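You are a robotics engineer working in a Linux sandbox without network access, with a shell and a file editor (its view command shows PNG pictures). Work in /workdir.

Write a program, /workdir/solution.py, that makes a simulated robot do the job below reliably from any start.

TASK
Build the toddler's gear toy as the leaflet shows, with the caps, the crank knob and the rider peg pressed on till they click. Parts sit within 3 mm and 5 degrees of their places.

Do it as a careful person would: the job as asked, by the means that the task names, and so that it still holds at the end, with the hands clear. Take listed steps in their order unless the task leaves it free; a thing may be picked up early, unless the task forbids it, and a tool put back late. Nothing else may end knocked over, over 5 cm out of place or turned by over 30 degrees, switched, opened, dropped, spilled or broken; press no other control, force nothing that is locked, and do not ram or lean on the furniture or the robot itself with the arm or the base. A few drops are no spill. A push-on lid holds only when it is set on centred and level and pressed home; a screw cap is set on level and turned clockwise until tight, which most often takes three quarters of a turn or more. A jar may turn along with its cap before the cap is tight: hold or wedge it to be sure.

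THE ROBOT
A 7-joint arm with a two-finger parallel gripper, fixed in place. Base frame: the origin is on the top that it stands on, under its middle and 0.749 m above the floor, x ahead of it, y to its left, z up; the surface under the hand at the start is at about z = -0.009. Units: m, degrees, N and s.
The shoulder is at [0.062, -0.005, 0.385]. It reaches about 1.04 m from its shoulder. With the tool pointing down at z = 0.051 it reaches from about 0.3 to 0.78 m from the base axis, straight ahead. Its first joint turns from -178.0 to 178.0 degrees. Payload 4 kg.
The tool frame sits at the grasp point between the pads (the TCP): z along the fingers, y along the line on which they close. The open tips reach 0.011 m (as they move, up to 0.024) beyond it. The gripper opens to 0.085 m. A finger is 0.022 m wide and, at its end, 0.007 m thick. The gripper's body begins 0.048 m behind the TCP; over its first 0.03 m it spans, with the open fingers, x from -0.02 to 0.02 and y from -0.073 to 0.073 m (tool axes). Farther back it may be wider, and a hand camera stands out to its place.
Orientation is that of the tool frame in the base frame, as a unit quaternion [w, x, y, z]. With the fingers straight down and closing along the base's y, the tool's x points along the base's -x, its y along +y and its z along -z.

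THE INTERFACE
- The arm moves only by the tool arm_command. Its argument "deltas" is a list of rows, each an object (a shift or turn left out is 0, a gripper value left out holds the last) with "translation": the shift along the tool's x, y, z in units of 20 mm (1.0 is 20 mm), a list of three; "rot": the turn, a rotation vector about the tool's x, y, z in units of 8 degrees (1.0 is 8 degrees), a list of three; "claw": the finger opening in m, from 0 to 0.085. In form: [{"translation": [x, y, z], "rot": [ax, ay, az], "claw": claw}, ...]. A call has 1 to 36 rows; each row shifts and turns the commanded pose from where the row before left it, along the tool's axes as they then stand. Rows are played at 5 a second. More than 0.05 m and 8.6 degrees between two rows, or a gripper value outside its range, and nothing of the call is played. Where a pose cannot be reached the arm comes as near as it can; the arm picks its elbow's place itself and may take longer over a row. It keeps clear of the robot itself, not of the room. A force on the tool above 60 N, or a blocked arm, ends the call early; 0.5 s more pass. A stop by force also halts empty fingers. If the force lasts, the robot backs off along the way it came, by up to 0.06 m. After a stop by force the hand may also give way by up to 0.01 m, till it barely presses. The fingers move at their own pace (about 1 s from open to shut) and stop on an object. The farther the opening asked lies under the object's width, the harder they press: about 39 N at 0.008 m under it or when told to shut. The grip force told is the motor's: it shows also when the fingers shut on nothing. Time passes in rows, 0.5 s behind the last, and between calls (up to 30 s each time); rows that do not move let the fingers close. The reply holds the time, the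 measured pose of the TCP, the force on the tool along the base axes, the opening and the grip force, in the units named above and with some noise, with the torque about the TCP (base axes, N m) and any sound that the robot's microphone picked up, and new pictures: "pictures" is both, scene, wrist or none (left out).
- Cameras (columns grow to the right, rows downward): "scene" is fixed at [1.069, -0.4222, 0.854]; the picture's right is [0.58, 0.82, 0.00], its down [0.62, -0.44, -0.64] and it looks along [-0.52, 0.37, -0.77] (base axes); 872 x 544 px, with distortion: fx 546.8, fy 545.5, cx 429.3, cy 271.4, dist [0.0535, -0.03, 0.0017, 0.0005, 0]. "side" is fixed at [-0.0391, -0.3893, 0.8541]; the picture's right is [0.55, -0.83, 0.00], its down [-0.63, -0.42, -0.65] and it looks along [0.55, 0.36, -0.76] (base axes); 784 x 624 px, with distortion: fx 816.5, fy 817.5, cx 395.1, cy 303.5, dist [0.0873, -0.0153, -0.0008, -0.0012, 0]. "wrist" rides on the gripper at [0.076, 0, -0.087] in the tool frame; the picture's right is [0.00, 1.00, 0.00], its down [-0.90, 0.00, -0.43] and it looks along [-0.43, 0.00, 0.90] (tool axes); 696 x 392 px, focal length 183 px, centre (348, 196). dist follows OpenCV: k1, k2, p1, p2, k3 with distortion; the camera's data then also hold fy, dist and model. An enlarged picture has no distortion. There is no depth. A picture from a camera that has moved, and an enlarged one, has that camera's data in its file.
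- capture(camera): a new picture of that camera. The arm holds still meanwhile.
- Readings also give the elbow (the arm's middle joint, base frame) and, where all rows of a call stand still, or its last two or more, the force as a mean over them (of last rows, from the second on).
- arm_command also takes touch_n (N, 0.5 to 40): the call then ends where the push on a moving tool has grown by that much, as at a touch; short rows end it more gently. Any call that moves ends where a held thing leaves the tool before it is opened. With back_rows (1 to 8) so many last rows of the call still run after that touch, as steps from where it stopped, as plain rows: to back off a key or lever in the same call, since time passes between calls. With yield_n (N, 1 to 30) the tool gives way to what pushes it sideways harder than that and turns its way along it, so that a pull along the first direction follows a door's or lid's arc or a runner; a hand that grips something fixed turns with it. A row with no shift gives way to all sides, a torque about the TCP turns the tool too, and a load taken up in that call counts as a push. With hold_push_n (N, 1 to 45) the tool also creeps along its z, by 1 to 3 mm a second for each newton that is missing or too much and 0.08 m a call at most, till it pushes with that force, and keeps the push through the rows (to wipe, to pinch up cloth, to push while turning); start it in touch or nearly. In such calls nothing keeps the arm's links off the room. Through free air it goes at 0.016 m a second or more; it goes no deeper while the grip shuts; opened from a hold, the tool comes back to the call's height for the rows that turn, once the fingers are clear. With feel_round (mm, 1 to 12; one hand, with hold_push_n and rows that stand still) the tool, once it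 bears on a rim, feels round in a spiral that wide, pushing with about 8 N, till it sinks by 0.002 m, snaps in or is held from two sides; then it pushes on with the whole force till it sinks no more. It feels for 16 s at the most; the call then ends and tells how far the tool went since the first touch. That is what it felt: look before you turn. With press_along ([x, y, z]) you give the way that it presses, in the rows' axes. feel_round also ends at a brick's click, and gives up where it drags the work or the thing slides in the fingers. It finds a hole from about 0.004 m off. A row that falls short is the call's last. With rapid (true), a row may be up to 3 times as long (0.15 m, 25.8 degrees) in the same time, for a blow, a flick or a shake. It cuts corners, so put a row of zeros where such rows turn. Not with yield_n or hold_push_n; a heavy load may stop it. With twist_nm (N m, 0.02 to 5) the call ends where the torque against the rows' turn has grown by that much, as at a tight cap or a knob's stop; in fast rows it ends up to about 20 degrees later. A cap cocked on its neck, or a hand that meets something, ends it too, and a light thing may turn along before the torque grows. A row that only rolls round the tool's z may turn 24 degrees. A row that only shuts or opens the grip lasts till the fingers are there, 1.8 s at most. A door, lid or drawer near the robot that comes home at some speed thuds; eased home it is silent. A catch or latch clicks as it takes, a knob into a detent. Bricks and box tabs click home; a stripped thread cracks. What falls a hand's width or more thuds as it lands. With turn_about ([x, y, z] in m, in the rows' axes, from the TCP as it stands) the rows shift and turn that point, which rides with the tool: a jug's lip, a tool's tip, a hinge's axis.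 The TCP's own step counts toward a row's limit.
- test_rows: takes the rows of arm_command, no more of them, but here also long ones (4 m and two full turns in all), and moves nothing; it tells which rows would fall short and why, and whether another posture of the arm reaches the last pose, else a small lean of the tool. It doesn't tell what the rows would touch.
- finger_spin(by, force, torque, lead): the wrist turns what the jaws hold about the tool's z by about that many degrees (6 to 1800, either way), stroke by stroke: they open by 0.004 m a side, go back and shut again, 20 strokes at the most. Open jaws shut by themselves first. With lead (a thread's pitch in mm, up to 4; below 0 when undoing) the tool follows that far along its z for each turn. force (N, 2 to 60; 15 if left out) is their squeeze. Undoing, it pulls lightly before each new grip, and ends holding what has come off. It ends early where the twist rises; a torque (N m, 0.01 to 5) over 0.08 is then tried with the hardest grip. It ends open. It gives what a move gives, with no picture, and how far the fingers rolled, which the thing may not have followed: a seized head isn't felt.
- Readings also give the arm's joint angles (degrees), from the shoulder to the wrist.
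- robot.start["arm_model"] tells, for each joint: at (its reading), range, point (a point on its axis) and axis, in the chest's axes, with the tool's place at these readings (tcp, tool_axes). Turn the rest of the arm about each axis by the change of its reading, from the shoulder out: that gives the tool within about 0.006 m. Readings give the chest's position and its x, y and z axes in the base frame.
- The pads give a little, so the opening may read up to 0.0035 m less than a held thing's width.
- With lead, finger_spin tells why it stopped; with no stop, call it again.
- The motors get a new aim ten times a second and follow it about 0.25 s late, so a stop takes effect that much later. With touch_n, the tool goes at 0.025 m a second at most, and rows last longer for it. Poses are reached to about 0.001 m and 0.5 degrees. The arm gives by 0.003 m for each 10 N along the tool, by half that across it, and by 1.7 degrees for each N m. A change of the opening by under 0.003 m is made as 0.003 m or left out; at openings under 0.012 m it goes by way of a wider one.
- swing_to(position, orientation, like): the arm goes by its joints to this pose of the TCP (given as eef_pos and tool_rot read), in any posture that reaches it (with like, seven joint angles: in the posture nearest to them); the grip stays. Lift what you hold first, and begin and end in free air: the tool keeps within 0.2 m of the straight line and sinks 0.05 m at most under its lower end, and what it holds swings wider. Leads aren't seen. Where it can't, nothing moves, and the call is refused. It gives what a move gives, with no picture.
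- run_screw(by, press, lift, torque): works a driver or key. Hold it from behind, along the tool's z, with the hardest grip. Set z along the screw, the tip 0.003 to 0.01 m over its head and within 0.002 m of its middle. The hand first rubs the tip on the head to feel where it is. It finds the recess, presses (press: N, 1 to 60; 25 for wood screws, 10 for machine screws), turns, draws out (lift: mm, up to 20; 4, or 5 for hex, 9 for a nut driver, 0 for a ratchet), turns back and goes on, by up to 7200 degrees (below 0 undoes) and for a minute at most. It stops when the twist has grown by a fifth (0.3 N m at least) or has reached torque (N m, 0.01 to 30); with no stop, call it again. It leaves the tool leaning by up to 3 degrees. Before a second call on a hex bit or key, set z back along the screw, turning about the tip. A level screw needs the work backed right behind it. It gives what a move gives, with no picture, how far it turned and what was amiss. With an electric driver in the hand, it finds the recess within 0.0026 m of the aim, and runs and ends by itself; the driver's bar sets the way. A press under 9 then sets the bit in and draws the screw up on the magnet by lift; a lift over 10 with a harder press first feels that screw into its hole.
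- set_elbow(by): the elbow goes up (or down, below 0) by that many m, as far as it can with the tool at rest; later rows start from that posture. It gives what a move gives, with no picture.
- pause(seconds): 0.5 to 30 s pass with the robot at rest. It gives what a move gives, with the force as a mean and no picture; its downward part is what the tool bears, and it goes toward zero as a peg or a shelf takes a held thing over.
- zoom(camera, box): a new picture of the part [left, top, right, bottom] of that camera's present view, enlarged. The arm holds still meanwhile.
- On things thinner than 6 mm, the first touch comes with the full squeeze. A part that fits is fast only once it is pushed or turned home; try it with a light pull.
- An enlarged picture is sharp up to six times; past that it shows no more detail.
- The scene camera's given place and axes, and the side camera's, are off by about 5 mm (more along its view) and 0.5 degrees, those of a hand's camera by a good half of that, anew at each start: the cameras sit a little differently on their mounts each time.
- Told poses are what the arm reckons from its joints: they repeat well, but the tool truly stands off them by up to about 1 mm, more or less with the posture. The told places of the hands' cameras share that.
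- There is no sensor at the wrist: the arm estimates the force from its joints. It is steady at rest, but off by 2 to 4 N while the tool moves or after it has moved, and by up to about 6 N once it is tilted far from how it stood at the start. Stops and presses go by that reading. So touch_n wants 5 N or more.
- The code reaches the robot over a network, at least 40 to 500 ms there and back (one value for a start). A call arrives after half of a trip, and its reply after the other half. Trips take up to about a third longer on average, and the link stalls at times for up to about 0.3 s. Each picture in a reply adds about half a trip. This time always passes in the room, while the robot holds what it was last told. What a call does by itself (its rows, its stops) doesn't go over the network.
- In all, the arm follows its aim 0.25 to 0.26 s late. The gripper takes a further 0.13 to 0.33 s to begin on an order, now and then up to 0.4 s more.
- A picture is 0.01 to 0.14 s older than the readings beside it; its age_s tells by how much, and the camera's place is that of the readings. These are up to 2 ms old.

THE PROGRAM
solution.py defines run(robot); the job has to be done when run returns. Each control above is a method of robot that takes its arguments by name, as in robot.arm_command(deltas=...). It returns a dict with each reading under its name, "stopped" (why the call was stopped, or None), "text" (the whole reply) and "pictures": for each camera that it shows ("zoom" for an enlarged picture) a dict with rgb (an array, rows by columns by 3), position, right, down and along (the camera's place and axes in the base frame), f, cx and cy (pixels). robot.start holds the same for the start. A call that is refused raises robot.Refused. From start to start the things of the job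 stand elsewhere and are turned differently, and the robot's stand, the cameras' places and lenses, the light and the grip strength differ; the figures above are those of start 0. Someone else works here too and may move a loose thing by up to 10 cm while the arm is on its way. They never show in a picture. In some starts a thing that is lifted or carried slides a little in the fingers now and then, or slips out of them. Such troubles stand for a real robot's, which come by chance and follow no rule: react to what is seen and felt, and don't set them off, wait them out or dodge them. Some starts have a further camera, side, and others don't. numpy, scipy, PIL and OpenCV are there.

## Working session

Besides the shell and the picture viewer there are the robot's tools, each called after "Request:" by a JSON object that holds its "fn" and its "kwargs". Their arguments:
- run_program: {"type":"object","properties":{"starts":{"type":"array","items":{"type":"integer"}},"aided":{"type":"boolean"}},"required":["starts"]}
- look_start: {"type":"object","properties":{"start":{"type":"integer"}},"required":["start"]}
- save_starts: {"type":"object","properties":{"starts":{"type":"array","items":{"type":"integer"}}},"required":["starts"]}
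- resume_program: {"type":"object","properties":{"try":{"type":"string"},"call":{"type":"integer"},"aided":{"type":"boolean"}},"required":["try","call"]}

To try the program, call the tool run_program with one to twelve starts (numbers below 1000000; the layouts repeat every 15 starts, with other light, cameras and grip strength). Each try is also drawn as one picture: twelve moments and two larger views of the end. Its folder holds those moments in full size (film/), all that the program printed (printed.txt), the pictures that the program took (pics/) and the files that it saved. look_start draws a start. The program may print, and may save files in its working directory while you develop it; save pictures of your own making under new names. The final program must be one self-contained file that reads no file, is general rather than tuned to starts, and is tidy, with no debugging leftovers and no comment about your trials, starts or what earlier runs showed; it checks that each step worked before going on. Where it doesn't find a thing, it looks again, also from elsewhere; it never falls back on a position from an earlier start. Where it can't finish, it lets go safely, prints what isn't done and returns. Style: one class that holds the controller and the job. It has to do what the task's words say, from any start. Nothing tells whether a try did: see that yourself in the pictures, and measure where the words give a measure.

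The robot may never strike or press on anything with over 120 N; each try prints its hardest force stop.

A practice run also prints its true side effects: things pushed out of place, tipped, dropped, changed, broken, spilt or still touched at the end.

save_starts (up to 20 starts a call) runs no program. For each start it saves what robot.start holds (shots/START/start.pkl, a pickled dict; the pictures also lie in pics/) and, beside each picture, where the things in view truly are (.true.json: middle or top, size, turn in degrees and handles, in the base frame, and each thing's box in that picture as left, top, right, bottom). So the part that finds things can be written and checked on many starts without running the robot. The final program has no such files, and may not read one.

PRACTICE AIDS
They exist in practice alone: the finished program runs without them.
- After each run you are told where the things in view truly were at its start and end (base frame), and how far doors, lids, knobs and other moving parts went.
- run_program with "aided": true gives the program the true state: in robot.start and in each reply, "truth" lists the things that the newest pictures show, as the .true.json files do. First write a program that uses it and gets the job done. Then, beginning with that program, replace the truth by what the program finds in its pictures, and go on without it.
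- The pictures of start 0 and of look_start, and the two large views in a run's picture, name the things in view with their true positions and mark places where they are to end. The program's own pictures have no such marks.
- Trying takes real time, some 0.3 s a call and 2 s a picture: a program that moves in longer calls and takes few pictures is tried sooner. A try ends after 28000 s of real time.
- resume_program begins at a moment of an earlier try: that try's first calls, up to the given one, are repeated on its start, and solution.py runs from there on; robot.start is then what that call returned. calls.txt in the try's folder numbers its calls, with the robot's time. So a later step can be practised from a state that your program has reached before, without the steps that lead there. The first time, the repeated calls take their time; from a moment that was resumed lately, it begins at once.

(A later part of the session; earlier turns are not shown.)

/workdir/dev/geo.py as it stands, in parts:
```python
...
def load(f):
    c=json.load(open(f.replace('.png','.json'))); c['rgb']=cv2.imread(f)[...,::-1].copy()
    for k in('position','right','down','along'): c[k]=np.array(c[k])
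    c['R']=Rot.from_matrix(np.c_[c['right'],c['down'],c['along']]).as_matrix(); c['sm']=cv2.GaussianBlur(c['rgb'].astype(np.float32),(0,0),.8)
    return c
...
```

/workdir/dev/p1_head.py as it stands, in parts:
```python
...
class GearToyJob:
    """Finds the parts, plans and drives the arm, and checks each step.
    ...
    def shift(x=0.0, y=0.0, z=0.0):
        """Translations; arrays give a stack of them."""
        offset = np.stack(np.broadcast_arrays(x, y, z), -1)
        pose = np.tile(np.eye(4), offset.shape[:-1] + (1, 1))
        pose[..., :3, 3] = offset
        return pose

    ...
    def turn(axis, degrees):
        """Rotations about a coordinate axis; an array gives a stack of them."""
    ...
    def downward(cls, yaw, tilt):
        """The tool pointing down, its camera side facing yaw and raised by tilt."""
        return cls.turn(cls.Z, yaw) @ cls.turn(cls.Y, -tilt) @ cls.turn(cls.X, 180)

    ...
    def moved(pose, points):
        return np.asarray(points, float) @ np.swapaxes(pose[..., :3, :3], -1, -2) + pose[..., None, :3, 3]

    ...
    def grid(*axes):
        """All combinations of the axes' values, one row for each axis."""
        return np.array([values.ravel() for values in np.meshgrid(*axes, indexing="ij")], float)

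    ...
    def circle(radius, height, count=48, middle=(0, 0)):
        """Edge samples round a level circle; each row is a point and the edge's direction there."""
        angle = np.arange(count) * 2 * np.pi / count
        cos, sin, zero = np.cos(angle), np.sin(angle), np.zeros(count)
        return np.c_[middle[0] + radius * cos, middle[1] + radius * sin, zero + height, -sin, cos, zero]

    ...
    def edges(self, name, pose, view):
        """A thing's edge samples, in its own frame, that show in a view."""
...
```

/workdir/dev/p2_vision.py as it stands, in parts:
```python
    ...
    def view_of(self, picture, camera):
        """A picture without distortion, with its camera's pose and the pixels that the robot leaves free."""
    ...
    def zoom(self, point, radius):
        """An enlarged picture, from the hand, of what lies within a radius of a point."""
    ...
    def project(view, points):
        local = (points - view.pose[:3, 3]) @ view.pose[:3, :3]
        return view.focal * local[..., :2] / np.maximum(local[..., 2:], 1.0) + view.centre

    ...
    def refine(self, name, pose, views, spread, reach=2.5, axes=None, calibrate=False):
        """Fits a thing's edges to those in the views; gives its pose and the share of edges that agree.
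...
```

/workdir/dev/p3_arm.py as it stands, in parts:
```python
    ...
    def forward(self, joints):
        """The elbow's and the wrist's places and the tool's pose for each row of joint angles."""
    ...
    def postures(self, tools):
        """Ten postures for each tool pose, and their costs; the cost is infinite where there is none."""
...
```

```bash
cd /workdir/dev && cat p3_arm.py && cat base0.py && cat mont.py && cat t_off.py
```

```text
    # ---------------------------------------------------------------- the arm's shape and postures

    @staticmethod
    def tip_reach(opening):
        """How far the fingertips reach beyond the tool's origin."""
        return np.sqrt(57 ** 2 - (opening / 2 - 6) ** 2) - 33

    def forward(self, joints):
        """The elbow's and the wrist's places and the tool's pose for each row of joint angles."""
        pose, ends = self.shift(*self.shoulder), []
        for k, sign in enumerate((1, -1, -1)):
            pose = (pose @ self.turn(self.Z, sign * joints[:, 2 * k]) @ self.turn(self.Y, joints[:, 2 * k + 1])
                    @ self.shift(z=self.links[k]))
            ends.append(pose[:, :3, 3])
        return ends[0], ends[1], pose @ self.turn(self.Z, 180 - joints[:, 6])

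    def postures(self, tools):
        """Ten postures for each tool pose, and their costs; the cost is infinite where there is none."""
        upper, fore, hand = self.links
        wrist = (tools[:, :3, 3] - hand * tools[:, :3, 2] - self.shoulder).T[..., None]
        swivel, flipped = self.grid((0, 35, -35, 70, -70), (0, 1))
        elbow = np.arccos(np.clip(((wrist ** 2).sum(0) - upper ** 2 - fore ** 2) / (2 * upper * fore), -1, 1))
        ahead, aside = (fore * np.sin(elbow) * way(np.radians(-swivel)) for way in (np.cos, np.sin))
        out = np.sqrt(np.maximum(wrist[0] ** 2 + wrist[1] ** 2 - aside ** 2, 0))
        joints = np.zeros((len(tools), len(swivel), 7))
        joints[..., 0] = np.degrees(np.arctan2(wrist[1], wrist[0]) - np.arctan2(aside, out))
        joints[..., 1] = np.degrees(np.arctan2(out, wrist[2]) - np.arctan2(ahead, upper + fore * np.cos(elbow)))
        joints[..., 2], joints[..., 3] = swivel, np.degrees(elbow)
        straight = self.forward(joints.reshape(-1, 7))[2].reshape(len(tools), -1, 4, 4)
        rest = np.swapaxes(straight[..., :3, :3], -1, -2) @ tools[:, None, :3, :3]
        roll = self.wrapped(np.degrees(np.arctan2(rest[..., 1, 2], rest[..., 0, 2])), 180) + 180 * flipped
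        rest = self.turn(self.Z, -roll)[..., :3, :3] @ rest
        joints[..., 4] = self.wrapped(-roll)
        joints[..., 5] = np.degrees(np.arctan2(rest[..., 0, 2], rest[..., 2, 2]))
        joints[..., 6] = -np.degrees(np.arctan2(rest[..., 1, 0], rest[..., 1, 1]))
        room = np.minimum(joints - self.limits[:, 0], self.limits[:, 1] - joints) - (8, 5, 8, 2, 12, 5, 12)
        costs = (abs(swivel) / 35 + np.clip(1 - room / 8, 0, None).sum(-1) + np.clip(1 - abs(joints[..., 5]) / 14, 0, 1)
                 + np.clip((40 - joints[..., 3]) / 10, 0, None))
        return joints, np.where((room > 0).all(-1) & (joints[..., 3] > 14) & (out > 100), costs, np.inf)

    def stroke_postures(self, low, high):
        """The best posture at each end of straight strokes between tool poses, and its cost."""
        (below, low_cost), (above, high_cost) = self.postures(low), self.postures(high)
        change = abs(above - below).max(-1)
        costs = np.where(change < 40, np.maximum(low_cost, high_cost) + change / 30, np.inf)
        costs = costs + abs(above - self.joints).max(-1) / 200
        best = np.arange(len(low)), costs.argmin(1)
        return below[best], above[best], costs[best]

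    def hand_balls(self, opening):
        """Balls, as rows of middle and radius in the tool's frame, that cover the hand."""
        inner, tip = opening / 2, self.tip_reach(opening)
        knuckle, joint = np.array([60, -64 - opening * 0.27]), np.array([inner + 25, tip - 51])
        finger = [*self.grid((-11, -4, 4, 11), (inner, inner + 7), tip - np.array([0, 7, 15, 26]), [0]).T,
                  *self.grid((-4, 4), [inner + 9], [tip - 14], [6]).T,
                  *self.grid((-5, 5), [inner + 9], (tip - 28, tip - 42), [9]).T,
                  *[(x, *place, 12) for x in (-7, 7) for place in (knuckle, joint, (knuckle + joint) / 2)],
                  (0, 20, -68, 26), (-44, 8, -96, 22), (52, 26, -150, 28)]
        body = [(81, 0, -98, 23), (55, 0, -115, 18), (-44, 0, -115, 24), (0, 0, -115, 44)]
        return np.vstack([finger, np.multiply(finger, (1, -1, 1, 1)), body,
                          [(0, 0, z, 50) for z in (-160, -200, -240, -280)]])

    def part_balls(self, name):
        """Balls that cover a part, in its own frame."""
        radius, height = self.extent(name)
        if name in self.TEETH:
            rings = np.vstack([self.circle(radius - 5, 6, 16), self.circle(radius / 2, 6, 8), self.circle(0, 6, 1)])
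            return np.c_[rings[:, :3], np.full(len(rings), 7)]
        return np.array([(0, 0, z, radius) for z in np.linspace(9, height - 9, 4)])

    def arm_balls(self, joints):
        elbow, wrist, _ = self.forward(joints)
        points = ([self.shoulder + (elbow - self.shoulder) * share for share in np.linspace(0.15, 0.88, 6)]
                  + [elbow + (wrist - elbow) * share for share in np.linspace(0, 1, 7)])
        return np.concatenate([np.stack(points, 1), np.full((len(joints), len(points), 1), 62)], -1)

    def placed(self, poses, balls):
        points = self.moved(poses, balls[:, :3])
        return np.concatenate([points, np.broadcast_to(balls[:, 3:], points.shape[:-1] + (1,))], -1)

    def obstacles(self, without=None):
        """All that the arm has to keep off, but for the table, as (pose, half sizes, round)."""
        solids = [(self.shift(*middle), np.add(half, 3), is_round) for middle, half, is_round in self.PLINTH]
        solids += [(self.camera_pose(self.lenses[name]), np.full(3, 40), False) for name in self.fixed_cameras]
        if self.leaflet is not None:
            foot, top = self.LEAFLET[:2, 1:]
            slant = self.turn(self.X, np.degrees(np.arctan2(*(top - foot)[::-1])))
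            solids += [(self.leaflet @ self.shift(0, *(foot + top) / 2) @ slant, np.array([222, 158, 9]), False),
                       (self.leaflet @ self.shift(0, 60, 125), np.array([222, 50, 125]), False),
                       (self.leaflet @ self.shift(0, 390, 0), np.array([1500, 300, 1500]), False)]
        if self.board is not None:
            solids.append((self.board @ self.shift(z=-11), np.array([*self.BOARD_HALF, 10]) + 1.5, False))
            solids += [(self.board @ self.shift(*peg, 17.5), np.array([7, 7, 18.5]), True) for peg in self.PEGS.values()]
        for (name, _), pose in self.fitted.items():
            solids += self.solids(name, self.board @ pose, 0.5)
        for part in self.loose:
            if part is not without:
                solids += self.solids(part.name, part.pose, 3)
        return solids

    @staticmethod
    def clearance(balls, solids):
        """For each set of balls, its distance from the solids, up to 60 mm."""
        flat = balls.reshape(-1, 4)
        least = np.full(len(flat), 60.0)
        for pose, half, is_round in solids:
            offsets = flat[:, :3] - pose[:3, 3]
            near = np.einsum("ij,ij->i", offsets, offsets) < (norm(half) + flat[:, 3] + 60) ** 2
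            local = abs(offsets[near] @ pose[:3, :3])
            beyond = np.c_[np.hypot(local[:, 0], local[:, 1]), local[:, 2]] - half[1:] if is_round else local - half
            distance = norm(np.maximum(beyond, 0), axis=1) + np.minimum(beyond.max(1), 0)
            least[near] = np.minimum(least[near], distance - flat[near, 3])
        return least.reshape(balls.shape[:-1]).min(-1)

    def room_for(self, joints, tools, balls, solids):
        """The distances of arm and hand from the solids, and from the table, in each posture."""
        hand = self.placed(tools, balls)
        column = (self.shift(*self.shoulder[:2], 270), np.array([55, 55, 175]), True)
        room = np.minimum(self.clearance(hand, solids + [column]), self.clearance(self.arm_balls(joints), solids))
        return room, (hand[..., 2] - hand[..., 3]).min(-1) - self.table

    # ---------------------------------------------------------------- moving

    def take_readings(self, reply):
        self.tool = self.shift(*1000 * np.array(reply["eef_pos"]))
        self.tool[:3, :3] = Rotation.from_quat(np.roll(reply["tool_rot"], -1)).as_matrix()
        self.joints = np.array(reply["joint angles"], float)
        self.opening = 1000 * reply["opening"]
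        self.force = np.array(reply.get("mean force", reply["wrist_force"]))

    def command(self, control, **arguments):
        """Calls one of the robot's moving controls, and checks that what is held is still there."""
        try:
            reply = getattr(self.robot, control)(**arguments)
        except self.robot.Refused as refusal:
            raise RuntimeError(f"a move was refused: {refusal}") from refusal
        self.take_readings(reply)
        if self.held is not None and self.opening < 12:
            name, self.held = self.held.name, None
            raise RuntimeError(f"the {self.label(name)} slipped out of the fingers")
        return reply

    def glide(self, goal, step=15.0, settle=0, **options):
        """Moves the tool straight to a pose, in rows of the given length, then stands for settle rows."""
        way = inv(self.tool) @ goal
        turning = Rotation.from_matrix(way[:3, :3]).as_rotvec(degrees=True)
        count = int(np.clip(np.ceil(max(norm(way[:3, 3]) / step, norm(turning) / 5)), 1, 36 - settle))
        rows = [{"translation": (Rotation.from_rotvec(-turning * k / count, degrees=True).apply(way[:3, 3])
                                 / count / 20).tolist(), "rot": (turning / count / 8).tolist()} for k in range(count)]
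        return self.command("arm_command", deltas=rows + [{}] * settle, **options)

    def grip(self, opening):
        self.command("arm_command", deltas=[{"claw": float(opening) / 1000}, {}, {}])

    def route(self, goal):
        """Postures by which the arm and what it holds get to a posture without touching anything."""
        balls, solids = self.hand_balls(self.opening), self.obstacles()
        if self.held is not None:
            balls = np.vstack([balls, self.placed(self.held.pose, self.part_balls(self.held.name))])

        def room(joints):
            return np.minimum(*self.room_for(joints, self.forward(joints)[2], balls, solids))

        ends = np.array([self.joints, goal])
        end_room, end_places = room(ends), self.forward(ends)[2][:, :3, 3]

        def is_clear(start, end):
            joints = np.linspace(start, end, int((abs(end - start) / (2, 2, 3, 2, 5, 4, 8)).max()) + 2)
            gone = norm(self.forward(joints)[2][:, None, :3, 3] - end_places, axis=2)
            return (room(joints) >= np.minimum((end_room - 3 + gone / 8).min(1), 25)).all()

        raised = np.array([0, -1, 0, 0, 0, 0.7, 0])
        tries = [[]] + [vias for lift in (5, 10, 16, 24, 35, 50) for vias in
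                        ([ends.mean(0) + lift * raised], [ends[0] + lift * raised], [goal + lift * raised],
                         list(ends + lift * raised))]
        tries += [list(ends + size * (raised + self.random.normal(size=(2, 7)) * 0.7)) for size in np.linspace(5, 45, 200)]
        for vias in tries:
            path = [self.joints, *(np.clip(via, self.limits[:, 0] + 6, self.limits[:, 1] - 6) for via in vias), goal]
            if all(is_clear(start, end) for start, end in zip(path, path[1:])):
                return path
        raise RuntimeError("there is no free way for the arm")

    def travel(self, tool, joints):
        """Swings the arm to a tool pose in the given posture."""
        path = self.route(joints)
        stops = np.vstack([np.linspace(start, end, int((abs(end - start) / (50, 50, 50, 50, 70, 60, 400)).max()) + 2)[1:]
                           for start, end in zip(path, path[1:])])
        for pose, like in zip([*self.forward(stops)[2][:-1], tool], stops):
            reply = self.command("swing_to", position=(pose[:3, 3] / 1000).tolist(), like=like.tolist(),
                                 orientation=np.roll(Rotation.from_matrix(pose[:3, :3]).as_quat(), 1).tolist())
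            if reply["stopped"]:
                raise RuntimeError(f"the arm was stopped on its way: {reply['stopped']}")
        self.command("pause", seconds=0.5)

import time, pickle
import numpy as np, cv2
from scipy.spatial.transform import Rotation as Rot
np.set_printoptions(precision=4,suppress=True,linewidth=200)
def unit(v):
    v=np.asarray(v,float); return v/np.linalg.norm(v,axis=-1,keepdims=True)
def tool(yaw,tilt=0.):
    """camera side (tool x) toward yaw; tilt>0 raises the camera side"""
    return (Rot.from_euler('z',yaw,degrees=True)*Rot.from_euler('y',-tilt,degrees=True)).as_matrix()@np.diag([1.,-1,-1])
class B:
    def __init__(s,robot):
        s.robot=robot; s.r=robot.start
        m=robot.start['arm_model']; ch=np.array(robot.start['chest position'])
        s.q0=np.array(m['at']); s.lim=np.array(m['range']); s.P=np.array(m['point'])+ch; s.A=unit(m['axis'])
        s.p0=np.array(m['tcp'])+ch; s.R0=np.array(m['tool_axes']).T
        s.log=[]
    def fk(s,q):
        R=np.eye(3); t=np.zeros(3); P=[];A=[]
        for i in range(7):
            P.append(R@s.P[i]+t); A.append(R@s.A[i])
            Ri=Rot.from_rotvec(s.A[i]*np.radians(q[i]-s.q0[i])).as_matrix()
            t=t+R@(s.P[i]-Ri@s.P[i]); R=R@Ri
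        return R@s.p0+t,R@s.R0,np.array(P),np.array(A)
    def ik(s,p,R):
        best=None
        for j7 in (0,120,-120):
            q=np.array([np.degrees(np.arctan2(p[1],p[0]-.06)),50,0,70,0,50,j7],float)
            for it in range(80):
                pp,RR,P,A=s.fk(q)
                e=np.r_[p-pp,.3*Rot.from_matrix(R@RR.T).as_rotvec()]
                J=np.c_[np.cross(A,pp-P),.3*A].T; J[:,2]=0
                d=np.degrees(J.T@np.linalg.solve(J@J.T+1e-4*np.eye(6),e))
                q=np.clip(q+d*min(1,20/max(abs(d).max(),1e-9)),s.lim[:,0],s.lim[:,1])
            if np.linalg.norm(e)<1e-3: return q
    @property
    def p(s): return np.array(s.r['eef_pos'])
    @property
    def R(s):
        w,x,y,z=s.r['tool_rot']; return Rot.from_quat([x,y,z,w]).as_matrix()
    def show(s,tag):
        r=s.r
        extra=[l for l in r['text'].split('\n') if l.split(':')[0] not in('time','eef_pos','tool_rot','wrist_force','moment','opening','grip_force','joint angles','elbow','chest position','chest axes','truth')]
        print(tag,'t',r['time'],r['eef_pos'],'F',r['wrist_force'],'M',r['moment'],'o',r['opening'],r['grip_force'],r['joint angles'],r['stopped'],extra)
    def swing(s,p,R):
        p=np.array(p,float); q=s.ik(p,R); x,y,z,w=Rot.from_matrix(R).as_quat()
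        s.r=s.robot.swing_to(position=list(map(float,p)),orientation=[w,x,y,z],like=list(map(float,q)))
        s.show('swing'); print('   want',p,q.round(1),'rot err',np.degrees(Rot.from_matrix(R@s.R.T).as_rotvec()).round(2))
    def move(s,p,R=None,step=.02,claw=None,still=0,**kw):
        R=s.R if R is None else R
        p=np.array(p,float); p0,R0=s.p,s.R
        rv=Rot.from_matrix(R0.T@R).as_rotvec()
        n=int(max(1,np.ceil(np.linalg.norm(p-p0)/step),np.ceil(np.degrees(np.linalg.norm(rv))/8)))
        rows=[]
        for i in range(n):
            Ri=R0@Rot.from_rotvec(rv*i/n).as_matrix()
            rows.append(dict(translation=list(Ri.T@(p-p0)/n/.02),rot=list(np.degrees(rv)/n/8)))
        if claw is not None: rows[0]['claw']=claw
        rows+=[{}]*still
        s.r=s.robot.arm_command(deltas=rows,**kw); s.show('move'); print('   want',p,'rot err',np.degrees(Rot.from_matrix(R@s.R.T).as_rotvec()).round(2))
    def grip(s,w):
        s.r=s.robot.arm_command(deltas=[dict(claw=w),{},{}]); s.show('grip')
    def cam(s,name):
        c=dict(s.robot.start['pictures'][name]) if name in s.robot.start.get('pictures',{}) else None
        return c
    def zoom(s,name,p,size):
        if name=='wrist':
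            R=s.R; c=dict(position=s.p+R@[.076,0,-.087],right=R@[0,1,0],down=R@[-.902,0,-.431],along=R@[-.431,0,.902],f=183.3,cx=348,cy=196); W,H=696,392
        else:
            c=s.cam(name); H,W=c['rgb'].shape[:2]
        d=np.array(p)-c['position']; z=d@c['along']
        u=c['cx']+c['f']*(d@c['right'])/z; v=c['cy']+c['f']*(d@c['down'])/z
        h=min(max(c['f']*size/z,H/6),H); w=h*W/H
        u=np.clip(u,w/2,W-w/2); v=np.clip(v,h/2,H-h/2)
        r=s.robot.zoom(camera=name,box=[int(u-w/2),int(v-h/2),int(u+w/2),int(v+h/2)])
        print('zoom',name,r['text'][:80],list(r.keys()) if not s.log else ''); s.log.append((name,s.r['eef_pos'],s.r['tool_rot'],s.r['opening']))
        return r['pictures']['zoom']
    def truth(s,name):
        return [t for t in s.robot.start['truth'] if t['name']==name]
#!/usr/bin/env python3
import sys,glob
from PIL import Image,ImageDraw
d=sys.argv[1]; cols=int(sys.argv[2]); sc=float(sys.argv[3]); ims=[]
for a in sys.argv[4:]:
    fs=[a] if a.endswith('.png') or a.endswith('.jpg') else sorted(glob.glob(f'{d}/pics/{int(a):03d}_*.png'))
    for f in fs:
        im=Image.open(f).convert('RGB'); im=im.resize((int(im.width*sc),int(im.height*sc)),Image.LANCZOS); ImageDraw.Draw(im).text((3,3),a.split('/')[-1],fill=(0,255,255)); ims.append(im)
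w=max(i.width for i in ims); h=max(i.height for i in ims)
o=Image.new('RGB',(w*cols,h*((len(ims)+cols-1)//cols)))
for k,i in enumerate(ims): o.paste(i,(w*(k%cols),h*(k//cols)))
o.save('/workdir/tmp/m.png')
import sys,pickle,json,glob,time,types
exec(open('p1_head.py').read()+open('p2_vision.py').read()+open('p3_arm.py').read())
from c1 import name as tname
np.set_printoptions(precision=1,suppress=True,linewidth=200)
for s in map(int,sys.argv[1:]):
    st=pickle.load(open(f'../shots/{s}/start.pkl','rb')); j=GearToyJob(types.SimpleNamespace(start=st)); t0=time.time()
    th={}
    for f in glob.glob(f'../shots/{s}/pics/*.true.json'):
        for t in json.load(open(f))['things']: th[tuple(t['centre'])]=t
    th=list(th.values()); get=lambda n:[t for t in th if tname(t)==n]
    for cam in ('scene','side','wrist'):
        if cam!='wrist': j.leaflet=None
        v=j.view_of(st['pictures'][cam],cam); tb=get('board')[0]
        j.balance(v,j.on_level(v,v.centre,0) if cam!='wrist' else np.array(tb['centre'])*[1e3,1e3,0])
        b=j.spot_board(v); out=f'{s} {cam}: '
        out+='NO BOARD' if b is None else f"board {b[:2,3]-np.array(tb['centre'][:2])*1e3} {j.wrapped(j.yaw_of(b)-tb['yaw']):.1f}"
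        j.board=b if b is not None else j.shift(*np.array(tb['centre'][:2])*1e3,16)@j.turn(2,tb['yaw'])
        if cam!='wrist':
            j.leaflet=j.spot_leaflet([v]); r=inv(j.board)@j.leaflet; out+=f' leaf {r[:2,3]} {j.yaw_of(r):.0f}'
            if get('leaflet'): out+=f" err {norm(j.leaflet[:2,3]-np.array(get('leaflet')[0]['centre'][:2])*1e3):.0f}"
            v.free=j.free_pixels(v)
        for p in j.PEGS.values(): j.hide(v,'peg',j.board@j.shift(*p))
        im=v.rgb.copy(); im[v.free==0]*=.5; low=[]
        for n in [*j.TEETH,'cap','knob','rider']:
            P=j.spot(n,v); T=get(n); used=set()
            for p in P:
                d=[norm(j.middle(n,p.pose)[:2]-np.array(t['centre'][:2])*1e3) for t in T]; k=int(np.argmin(d))
                cv2.drawContours(im,cv2.findContours(j.silhouette(n,p.pose,v),0,1)[0],-1,(0,255,255),1)
                if d[k]>28: out+=f' FALSE {n} {p.overlap:.2f}{"B" if j.on_board(p.pose[:3,3]) else ""}'
                else:
                    used.add(k); low.append((round(p.overlap,2),n))
                    if n in('knob','rider') and (abs(j.lean_of(p.pose)-T[k]['tilt'])>20 or T[k]['tilt']>20 and abs(j.wrapped(np.degrees(np.arctan2(-p.pose[1,2],-p.pose[0,2]))-T[k]['yaw']))>20): out+=f' pose({n})'
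            for k,t in enumerate(T):
                if k not in used and j.shows(v,np.array(t['centre'])*1e3+j.circle(20,0,8)[:,:3]).all(): out+=f' MISS {n}'
        print(out,*(min(low) if low else []))
        cv2.imwrite(f'../tmp/det_{s}_{cam}.png',im[...,::-1].clip(0,255).astype(np.uint8))
print(time.time()-t0)
```

View /workdir/start0/pics/000_scene.png

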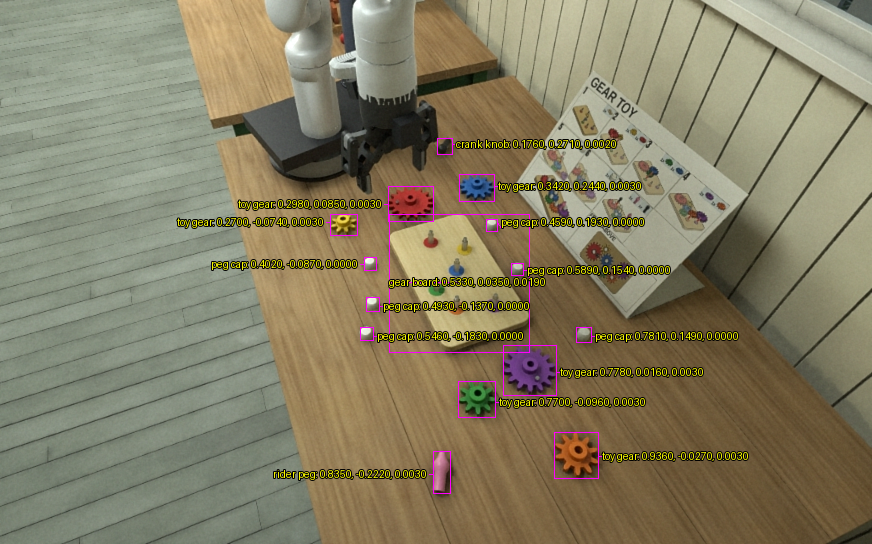

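```bash
cd /workdir && dev/mont.py runs/004_start0 3 0.7 12 16 24 42 45 48 52 64 27; ls runs/004_start0 runs/004_start0/pics | head -80; head -c 3000 runs/004_start0/printed.txt; cat shots/0/pics/000_scene.true.json | head -c 2500
```

```text
runs/004_start0:
calls.txt
film
film.png
log.pkl
pics
printed.txt
solution.py

runs/004_start0/pics:
000_scene.json
000_scene.png
000_side.json
000_side.png
000_wrist.json
000_wrist.png
003_zoom.json
003_zoom.png
004_zoom.json
004_zoom.png
006_wrist.json
006_wrist.png
007_zoom.json
007_zoom.png
008_zoom.json
008_zoom.png
011_wrist.json
011_wrist.png
012_zoom.json
012_zoom.png
015_zoom.json
015_zoom.png
016_zoom.json
016_zoom.png
019_zoom.json
019_zoom.png
020_zoom.json
020_zoom.png
024_zoom.json
024_zoom.png
027_zoom.json
027_zoom.png
031_zoom.json
031_zoom.png
035_zoom.json
035_zoom.png
038_zoom.json
038_zoom.png
042_zoom.json
042_zoom.png
043_zoom.json
043_zoom.png
045_zoom.json
045_zoom.png
048_zoom.json
048_zoom.png
052_zoom.json
052_zoom.png
053_zoom.json
053_zoom.png
054_zoom.json
054_zoom.png
064_zoom.json
064_zoom.png
066_wrist.json
066_wrist.png
swing t 11.1 [0.4999, -0.0502, 0.2498] F [-1.0, 0.8, 1.0] M [-0.18, -0.19, 0.04] o 0.0852 0.0 [-7.4, 28.2, -1.1, 100.6, 0.7, 51.4, 61.0] None []
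   want [ 0.5  -0.05  0.25] [ -6.7  28.    0.  100.7   0.   51.2  61.7] rot err [ 0.05 -0.1  -0.03]
zoom scene 2.74 times; it has an f, cx and cy of its own ['stopped', 'text', '2.74 times; it has an f, cx and cy of its own', 'truth', 'pictures']
zoom side 2.05 times; it has an f, cx and cy of its own 
swing t 15.2 [0.68, 0.1604, 0.2193] F [1.2, 1.3, -0.7] M [-0.27, 0.01, -0.27] o 0.0852 0.0 [-7.6, 54.0, -0.8, 78.9, -60.6, 60.0, 123.0] None []
   want [0.68 0.16 0.22] [ -7.3  54.    0.   78.8 -61.2  60.5 123. ] rot err [ 0.1   0.19 -0.18]
zoom wrist 4.64 times; it has an f, cx and cy of its own 
zoom wrist 3.32 times; it has an f, cx and cy of its own 
swing t 23.4 [0.5004, 0.04, 0.1301] F [-0.8, 0.4, 0.0] M [0.01, -0.14, -0.07] o 0.0852 0.0 [5.1, 40.5, 0.0, 107.1, 0.2, 32.4, -18.2] None []
   want [0.5  0.04 0.13] [  5.   40.5   0.  107.1   0.   32.4 -18. ] rot err [ 0.13  0.1  -0.14]
zoom wrist 1.54 times; it has an f, cx and cy of its own 
swing t 29.1 [0.5326, 0.0004, 0.1] F [-0.5, -0.2, 0.5] M [-0.04, -0.03, -0.08] o 0.0852 0.0 [-1.0, 46.4, -1.4, 101.3, 2.3, 32.3, 75.0] None []
   want [0.533 0.    0.1  ] [ -0.2  46.4   0.  101.2   0.   32.4  77.2] rot err [ 0.09  0.07 -0.02]
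zoom wrist 2.13 times; it has an f, cx and cy of its own 
zoom wrist 6.00 times; it has an f, cx and cy of its own 
swing t 39.4 [0.5332, 0.0695, 0.0997] F [-0.2, -0.1, 0.6] M [-0.04, -0.03, 0.04] o 0.0852 0.0 [9.5, 46.8, 2.0, 100.2, -2.5, 33.1, -109.0] None []
   want [0.533 0.07  0.1  ] [   8.2   46.8    0.   100.1    0.    33.1 -111.2] rot err [ 0.    0.   -0.02]
zoom wrist 2.13 times; it has an f, cx and cy of its own 
zoom wrist 6.00 times; it has an f, cx and cy of its own 
swing t 40.7 [0.5338, 0.0693, 0.15] F [-1.0, 0.5, 0.3] M [0.02, -0.17, -0.04] o 0.0852 0.0 [9.9, 41.2, 2.7, 99.0, -2.7, 39.8, -108.9] None []
   want [0.5332 0.0695 0.15  ] [   8.2   41.3    0.    99.     0.    39.7 -111.2] rot err [0. 0. 0.]
swing t 47.0 [0.3267, 0.0931, 0.0837] F [-0.2, -1.0, 0.2] M [0.1, -0.09, -0.06] o 0.0852 0.1 [19.1, 40.0, 0.0, 137.8, 2.1, 2.2, -1.4] None []
   want [0.3268 0.0932 0.0833] [ 19.   40.1   0.  137.8  -0.    2.1   1.1] rot err [0.11 0.02 0.3 ]
zoom wrist 3.44 times; it has an f, cx and cy of its own 
swing t 48.9 [0.3269, 0.0935, 0.1501] F [-1.4, 2.2, 1.7] M [-0.29, -0.19, -0.12] o 0.0852 0.1 [18.3, 26.9, -1.0, 136.0, 1.8, 17.0, -1.2] None []
   want [0.3267 0.0931 0.15  ] [ 19.1  26.9   0.  136.    0.4  17.    0.3] rot err [0. 0. 0.]
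swing t 51.3 [0.2991, -0.0821, 0.0833] F [-0.6, 0.0, -0.1] M [0.04, -0.08, -0.06] o 0.0852 0.0 [-19.3, 40.1, -0.1, 143.5, -2.0, -3.9, 1.3] None []
   want [ 0.2989 -0.0819  0.0833] [-19.3  40.2   0.  143.2   0.   -3.4  -0.8] rot err [ 0.15  0.21 -0.08]
zoom wrist 5.94 times; it has an f, cx and cy of its own 
swing t 53.0 [0.2989, -0.0823, 0.1503] F [-0.7, -0.7, -0.7] M [0.1, -0.11, -0{"time_s": 0.0, "things": [{"name": "gear board", "centre": [0.533, 0.035, 0.019], "size": [0.315, 0.182, 0.056], "yaw": -13.0, "tilt": 0, "foot_top_z": [-0.009, 0.047], "box": [389, 214, 529, 352]}, {"name": "toy gear", "centre": [0.298, 0.085, 0.003], "size": [0.106, 0.106, 0.025], "yaw": -109.0, "tilt": 0, "foot_top_z": [-0.009, 0.016], "box": [388, 186, 433, 221]}, {"name": "toy gear", "centre": [0.27, -0.074, 0.003], "size": [0.058, 0.058, 0.025], "yaw": 121.0, "tilt": 0, "foot_top_z": [-0.009, 0.016], "box": [330, 214, 357, 235]}, {"name": "toy gear", "centre": [0.342, 0.244, 0.003], "size": [0.082, 0.082, 0.025], "yaw": 17.0, "tilt": 0, "foot_top_z": [-0.009, 0.016], "box": [459, 174, 494, 201]}, {"name": "toy gear", "centre": [0.77, -0.096, 0.003], "size": [0.062, 0.063, 0.025], "yaw": 5.0, "tilt": 0, "foot_top_z": [-0.009, 0.016], "box": [458, 381, 495, 417]}, {"name": "toy gear", "centre": [0.936, -0.027, 0.003], "size": [0.07, 0.067, 0.025], "yaw": 66.0, "tilt": 0, "foot_top_z": [-0.009, 0.016], "box": [554, 432, 598, 478]}, {"name": "toy gear", "centre": [0.778, 0.016, 0.003], "size": [0.094, 0.092, 0.025], "yaw": -15.0, "tilt": 0, "foot_top_z": [-0.009, 0.016], "box": [503, 345, 556, 395]}, {"name": "peg cap", "centre": [0.493, -0.137, 0.0], "size": [0.023, 0.023, 0.018], "yaw": 161.0, "tilt": 0, "foot_top_z": [-0.009, 0.008], "box": [366, 297, 379, 311]}, {"name": "peg cap", "centre":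 [0.589, 0.154, 0.0], "size": [0.023, 0.023, 0.018], "yaw": 35.0, "tilt": 0, "foot_top_z": [-0.009, 0.008], "box": [511, 263, 523, 275]}, {"name": "peg cap", "centre": [0.402, -0.087, 0.0], "size": [0.023, 0.023, 0.018], "yaw": 126.0, "tilt": 0, "foot_top_z": [-0.009, 0.008], "box": [364, 257, 376, 270]}, {"name": "peg cap", "centre": [0.459, 0.193, 0.0], "size": [0.023, 0.023, 0.018], "yaw": 51.0, "tilt": 0, "foot_top_z": [-0.009, 0.008], "box": [486, 219, 497, 231]}, {"name": "peg cap", "centre": [0.546, -0.183, 0.0], "size": [0.023, 0.023, 0.018], "yaw": -156.0, "tilt": 0, "foot_top_z": [-0.009, 0.008], "box": [360, 327, 373, 340]}, {"name": "peg cap", "centre": [0.781, 0.149, 0.0], "size": [0.023, 0.023, 0.018], "yaw": -46.0, "tilt": 0, "foot_top_z": [-0.009, 0.008], "box": [576, 327, 591, 342]}, {"name": "crank knob", "centre": [0.176, 0.271, 0.002], "size": [0.024, 0.024, 0.053], "yaw": 122.0, "tilt": 85, "foot_top_z": [-0.012, 0.016], "box": [437, 138, 452, 154]}, {"name": "rider peg", "centre": [0.835, -0.222, 0.003], "size": [0.025, 0.025, 0.059], "yaw":
```

View /workdir/tmp/m.png

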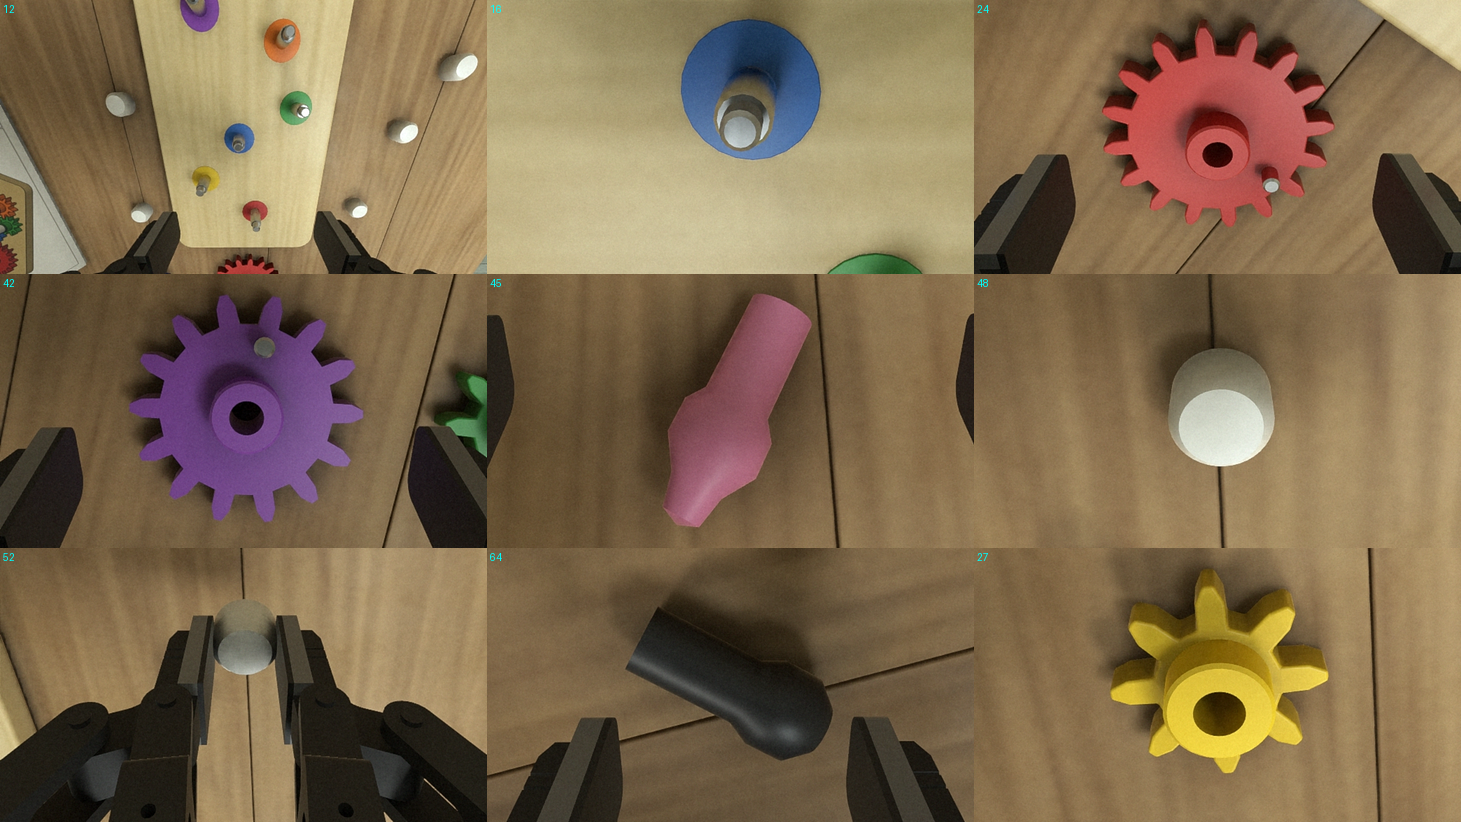

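```bash
cd /workdir/dev && cat ../runs/005_start0/calls.txt | cut -c1-150 | head -45; cat ../runs/005_start0/pics/004_zoom.json; cat > off.py <<'E'
import sys,pickle,json,glob,time,types
exec(open('/workdir/dev/p1_head.py').read()+open('/workdir/dev/p2_vision.py').read()+open('/workdir/dev/p3_arm.py').read()+(open('/workdir/dev/p4_job.py').read() if glob.glob('/workdir/dev/p4_job.py') else ''))
np.set_printoptions(precision=2,suppress=True,linewidth=200)
def job(s):
    st=pickle.load(open(f'/workdir/shots/{s}/start.pkl','rb')); return GearToyJob(types.SimpleNamespace(start=st))
def pic(run,n):
    f=glob.glob(f'/workdir/runs/{run}/pics/{n:03d}_*.png')[0]; d=json.load(open(f[:-4]+'.json')); d['rgb']=cv2.imread(f)[...,::-1]; return d
def wview(j,run,n,opening=85):
    j.opening=opening; return j.view_of(pic(run,n),'wrist')
def draw(j,name,pose,v,fn,k=2,edges=None):
    im=v.rgb.copy(); im[v.free==0]=im[v.free==0]*.7+(0,0,60); im=cv2.resize(im,None,fx=k,fy=k,interpolation=cv2.INTER_CUBIC).clip(0,255).astype(np.uint8)
    e=j.edges(name,pose,v) if edges is None else edges
    for p in j.project(v,j.moved(pose,e[:,:3])): cv2.circle(im,tuple(np.round(((p+.5)*k-.5)*16).astype(int)),16,(0,255,255),-1,cv2.LINE_AA,4)
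    cv2.imwrite(fn,im[...,::-1])
E
python3 - <<'E'
exec(open('/workdir/dev/off.py').read())
j=job(0)
y,t=j.grid(np.arange(0,360,15),np.arange(-60,61,10))
T=j.shift(500,100,50)@j.downward(y,t)
t0=time.time(); q,c=j.postures(T); print(time.time()-t0, np.isfinite(c).mean(), np.isfinite(c).any(1).mean())
F=j.forward(q.reshape(-1,7))[2].reshape(len(T),-1,4,4)
print(abs(F-T[:,None])[np.isfinite(c)].max(), j.limits)
print(j.forward(j.joints[None])[2][0], j.tool)
E
```

```text
1 11.8 s swing_to
2 12.9 s pause
3 12.9 s zoom
4 17.2 s swing_to
5 18.3 s pause
6 18.3 s zoom
7 27.2 s swing_to
8 28.3 s pause
9 28.3 s zoom
10 32.9 s swing_to
11 34.0 s pause
12 34.0 s zoom
13 40.6 s swing_to
14 41.7 s pause
15 41.8 s zoom
16 47.5 s swing_to
17 48.6 s pause
18 48.7 s zoom
19 51.2 s swing_to
20 52.3 s pause
21 52.4 s zoom
22 57.2 s swing_to
23 58.3 s pause
24 58.4 s zoom
25 64.4 s swing_to
26 65.5 s pause
27 65.5 s zoom
28 73.9 s swing_to
29 78.5 s swing_to
30 80.3 s arm_command
31 80.3 s zoom
32 81.8 s arm_command
33 89.4 s swing_to
34 91.0 s arm_command
35 91.0 s zoom
36 92.5 s arm_command
37 105.5 s swing_to
38 107.2 s arm_command
39 107.3 s zoom
40 108.7 s arm_command
41 117.5 s swing_to
42 119.2 s arm_command
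43 119.3 s zoom
44 120.7 s arm_command
45 124.0 s swing_to
{"position": [0.5445, 0.0804, 0.196], "right": [0.9735, -0.2287, 0.0031], "down": [-0.2075, -0.8771, 0.4332], "along": [-0.0963, -0.4223, -0.9013], "f": 308.1, "cx": 349.7, "cy": 260.7, "age_s": 0.083}0.004210472106933594 0.7073717948717949 0.9615384615384616
581.4717938441626 [[-175.  175.]
 [-126.  126.]
 [-175.  175.]
 [   2.  145.]
 [-175.  175.]
 [-117.  117.]
 [-175.  175.]]
[[ -1.     0.     0.   524.68]
 [  0.     1.     0.   -98.05]
 [ -0.     0.    -1.   340.43]
 [  0.     0.     0.     1.  ]] [[ -1.    0.    0.  534. ]
 [  0.    1.    0.  -98.9]
 [  0.    0.   -1.  334.7]
 [  0.    0.    0.    1. ]]
```

```bash
cd /workdir/dev && python3 - <<'E'
exec(open('/workdir/dev/off.py').read())
j=job(0)
T=j.shift(500,100,50)@j.downward(np.array([30.]),np.array([20.]))
q,c=j.postures(T)
F=j.forward(q.reshape(-1,7))[2]
for a,b,f in zip(q[0],c[0],F): print(a,b,abs(f-T[0]).max())
m=j.robot.start['arm_model']; print(m)
E
```

```text
[  7.68  50.26   0.   124.66  29.26  15.41  -7.28] 0.0 130.92103606277738
[   7.68   50.26    0.    124.66 -150.74  -15.41  172.72] inf 130.92103606277738
[ 32.64  56.69  35.   124.66  63.76  37.43 -51.58] 1.0 329.02741777293147
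[  32.64   56.69   35.    124.66 -116.24  -37.43  128.42] 1.0 329.02741777293147
[-17.28  56.69 -35.   124.66 -52.69  23.54  84.15] 1.0 167.52389797752454
[-17.28  56.69 -35.   124.66 127.31 -23.54 -95.85] 1.0 167.5238979775246
[ 51.42  79.77  70.   124.66  66.73  73.18 -71.11] 2.0 514.0112797144088
[  51.42   79.77   70.    124.66 -113.27  -73.18  108.89] 2.0 514.0112797144088
[-36.06  79.77 -70.   124.66 -67.4   58.27 113.58] 2.0 458.67179193175457
[-36.06  79.77 -70.   124.66 112.6  -58.27 -66.42] 2.0 458.67179193175457
{'at': [19.31, 33.32, 51.82, 85.7, -26.69, 73.99, -144.69], 'range': [[-175.0, 175.0], [-126.0, 126.0], [-175.0, 175.0], [2.0, 145.0], [-175.0, 175.0], [-117.0, 117.0], [-175.0, 175.0]], 'point': [[0.06, 0.0, -0.1283], [0.0618, -0.0051, 0.0], [0.1729, 0.0271, 0.1758], [0.2847, 0.0705, 0.3489], [0.4508, -0.0403, 0.2886], [0.5339, -0.099, 0.2594], [0.534, -0.0988, 0.0919]], 'axis': [[0.0, 0.0, 1.0], [-0.3308, 0.9437, 0.0], [-0.5184, -0.1817, -0.8356], [0.4154, 0.8006, -0.4318], [-0.7843, 0.5557, 0.2759], [0.5781, 0.8159, 0.0], [0.0001, 0.0, 1.0]], 'slides': [False, False, False, False, False, False, False], 'tcp': [0.534, -0.0988, -0.0501], 'tool_axes': [[-1.0, 0.0002, 0.0001], [0.0002, 1.0, 0.0], [-0.0001, 0.0, -1.0]]}
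```

```bash
cd /workdir/dev && sed -i 's/joints\[..., 5\] = np.degrees(np.arctan2(rest/joints[..., 5] = -np.degrees(np.arctan2(rest/' p3_arm.py && python3 - <<'E'
exec(open('/workdir/dev/off.py').read())
j=job(0)
y,t=j.grid(np.arange(0,360,15),np.arange(-60,61,10))
T=j.shift(500,100,50)@j.downward(y,t)
q,c=j.postures(T)
F=j.forward(q.reshape(-1,7))[2].reshape(len(T),-1,4,4)
print(abs(F-T[:,None])[np.isfinite(c)].max())
import os
print(sorted(os.listdir('/workdir/runs/005_start0/pics'))[::2])
j.joints=np.array([0,-30,0,20,0,0,0.])
V=[wview(j,'005_start0',int(f.split('/')[-1][:3])) for f in sorted(glob.glob('/workdir/runs/005_start0/pics/*zoom.png'))[:9]]
b=j.shift(533,35,12.5)@j.turn(2,-13)
t0=time.time()
b,s=j.refine('board',b,V,(5,5,5,.05,.05,2),5,calibrate=True)
print(b,s,j.mounts['wrist'],time.time()-t0)
for k,v in enumerate(V): 
    bb,s=j.refine('board',b,[v],(2,2,1,.05,.05,1)); print(bb[:3,3]-b[:3,3],s)
for n in (16,20):
    v=wview(j,'004_start0',n); bb,s=j.refine('board',b,[v],(2,2,.3,.05,.05,.1)); print(bb[:3,3]-b[:3,3],s)
    p=bb@j.shift(*j.PEGS['blue']); draw(j,'peg',p,v,f'../tmp/a{n}.png',edges=np.vstack([j.edges('peg',p,v),j.circle(15.95,0),j.circle(3,35)]))
draw(j,'board',b,V[0],'../tmp/a1.png');draw(j,'board',b,V[4],'../tmp/a2.png')
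E
./mont.py . 2 0.6 ../tmp/a16.png ../tmp/a20.png ../tmp/a1.png ../tmp/a2.png
```

```text
3.410605131648481e-13
['000_scene.json', '000_side.json', '000_wrist.json', '004_zoom.json', '008_zoom.json', '012_zoom.json', '016_zoom.json', '020_zoom.json', '024_zoom.json', '027_zoom.json', '031_zoom.json', '035_zoom.json', '041_zoom.json', '046_zoom.json', '051_zoom.json', '056_zoom.json', '061_zoom.json', '066_zoom.json', '071_zoom.json', '075_zoom.json', '079_zoom.json', '082_zoom.json', '086_zoom.json', '090_zoom.json', '095_zoom.json', '098_zoom.json', '102_zoom.json', '105_zoom.json', '108_wrist.json', '110_wrist.json']
[[  0.97   0.23  -0.   533.36]
 [ -0.23   0.97   0.    34.19]
 [  0.    -0.     1.    12.23]
 [  0.     0.     0.     1.  ]] 0.9990623534927332 [[ 1.   -0.    0.   -1.07]
 [ 0.    1.   -0.    1.12]
 [-0.    0.    1.   -3.44]
 [ 0.    0.    0.    1.  ]] 0.20157909393310547
[-0.03  0.05  0.04] 1.0
[-0.06  0.02  0.04] 1.0
[ 0.06 -0.22 -0.06] 1.0
[-0.03  0.02 -0.1 ] 1.0
[-0.07 -0.11 -0.16] 1.0
[0.03 0.05 0.02] 1.0
[-0.03  0.02  0.1 ] 1.0
[ 0.06  0.04 -0.11] 1.0
[-0.04 -0.09  0.15] 1.0
[-0.04  0.28 -0.02] 1.0
[-0.22 -0.08  0.01] 0.9841269841269841
```

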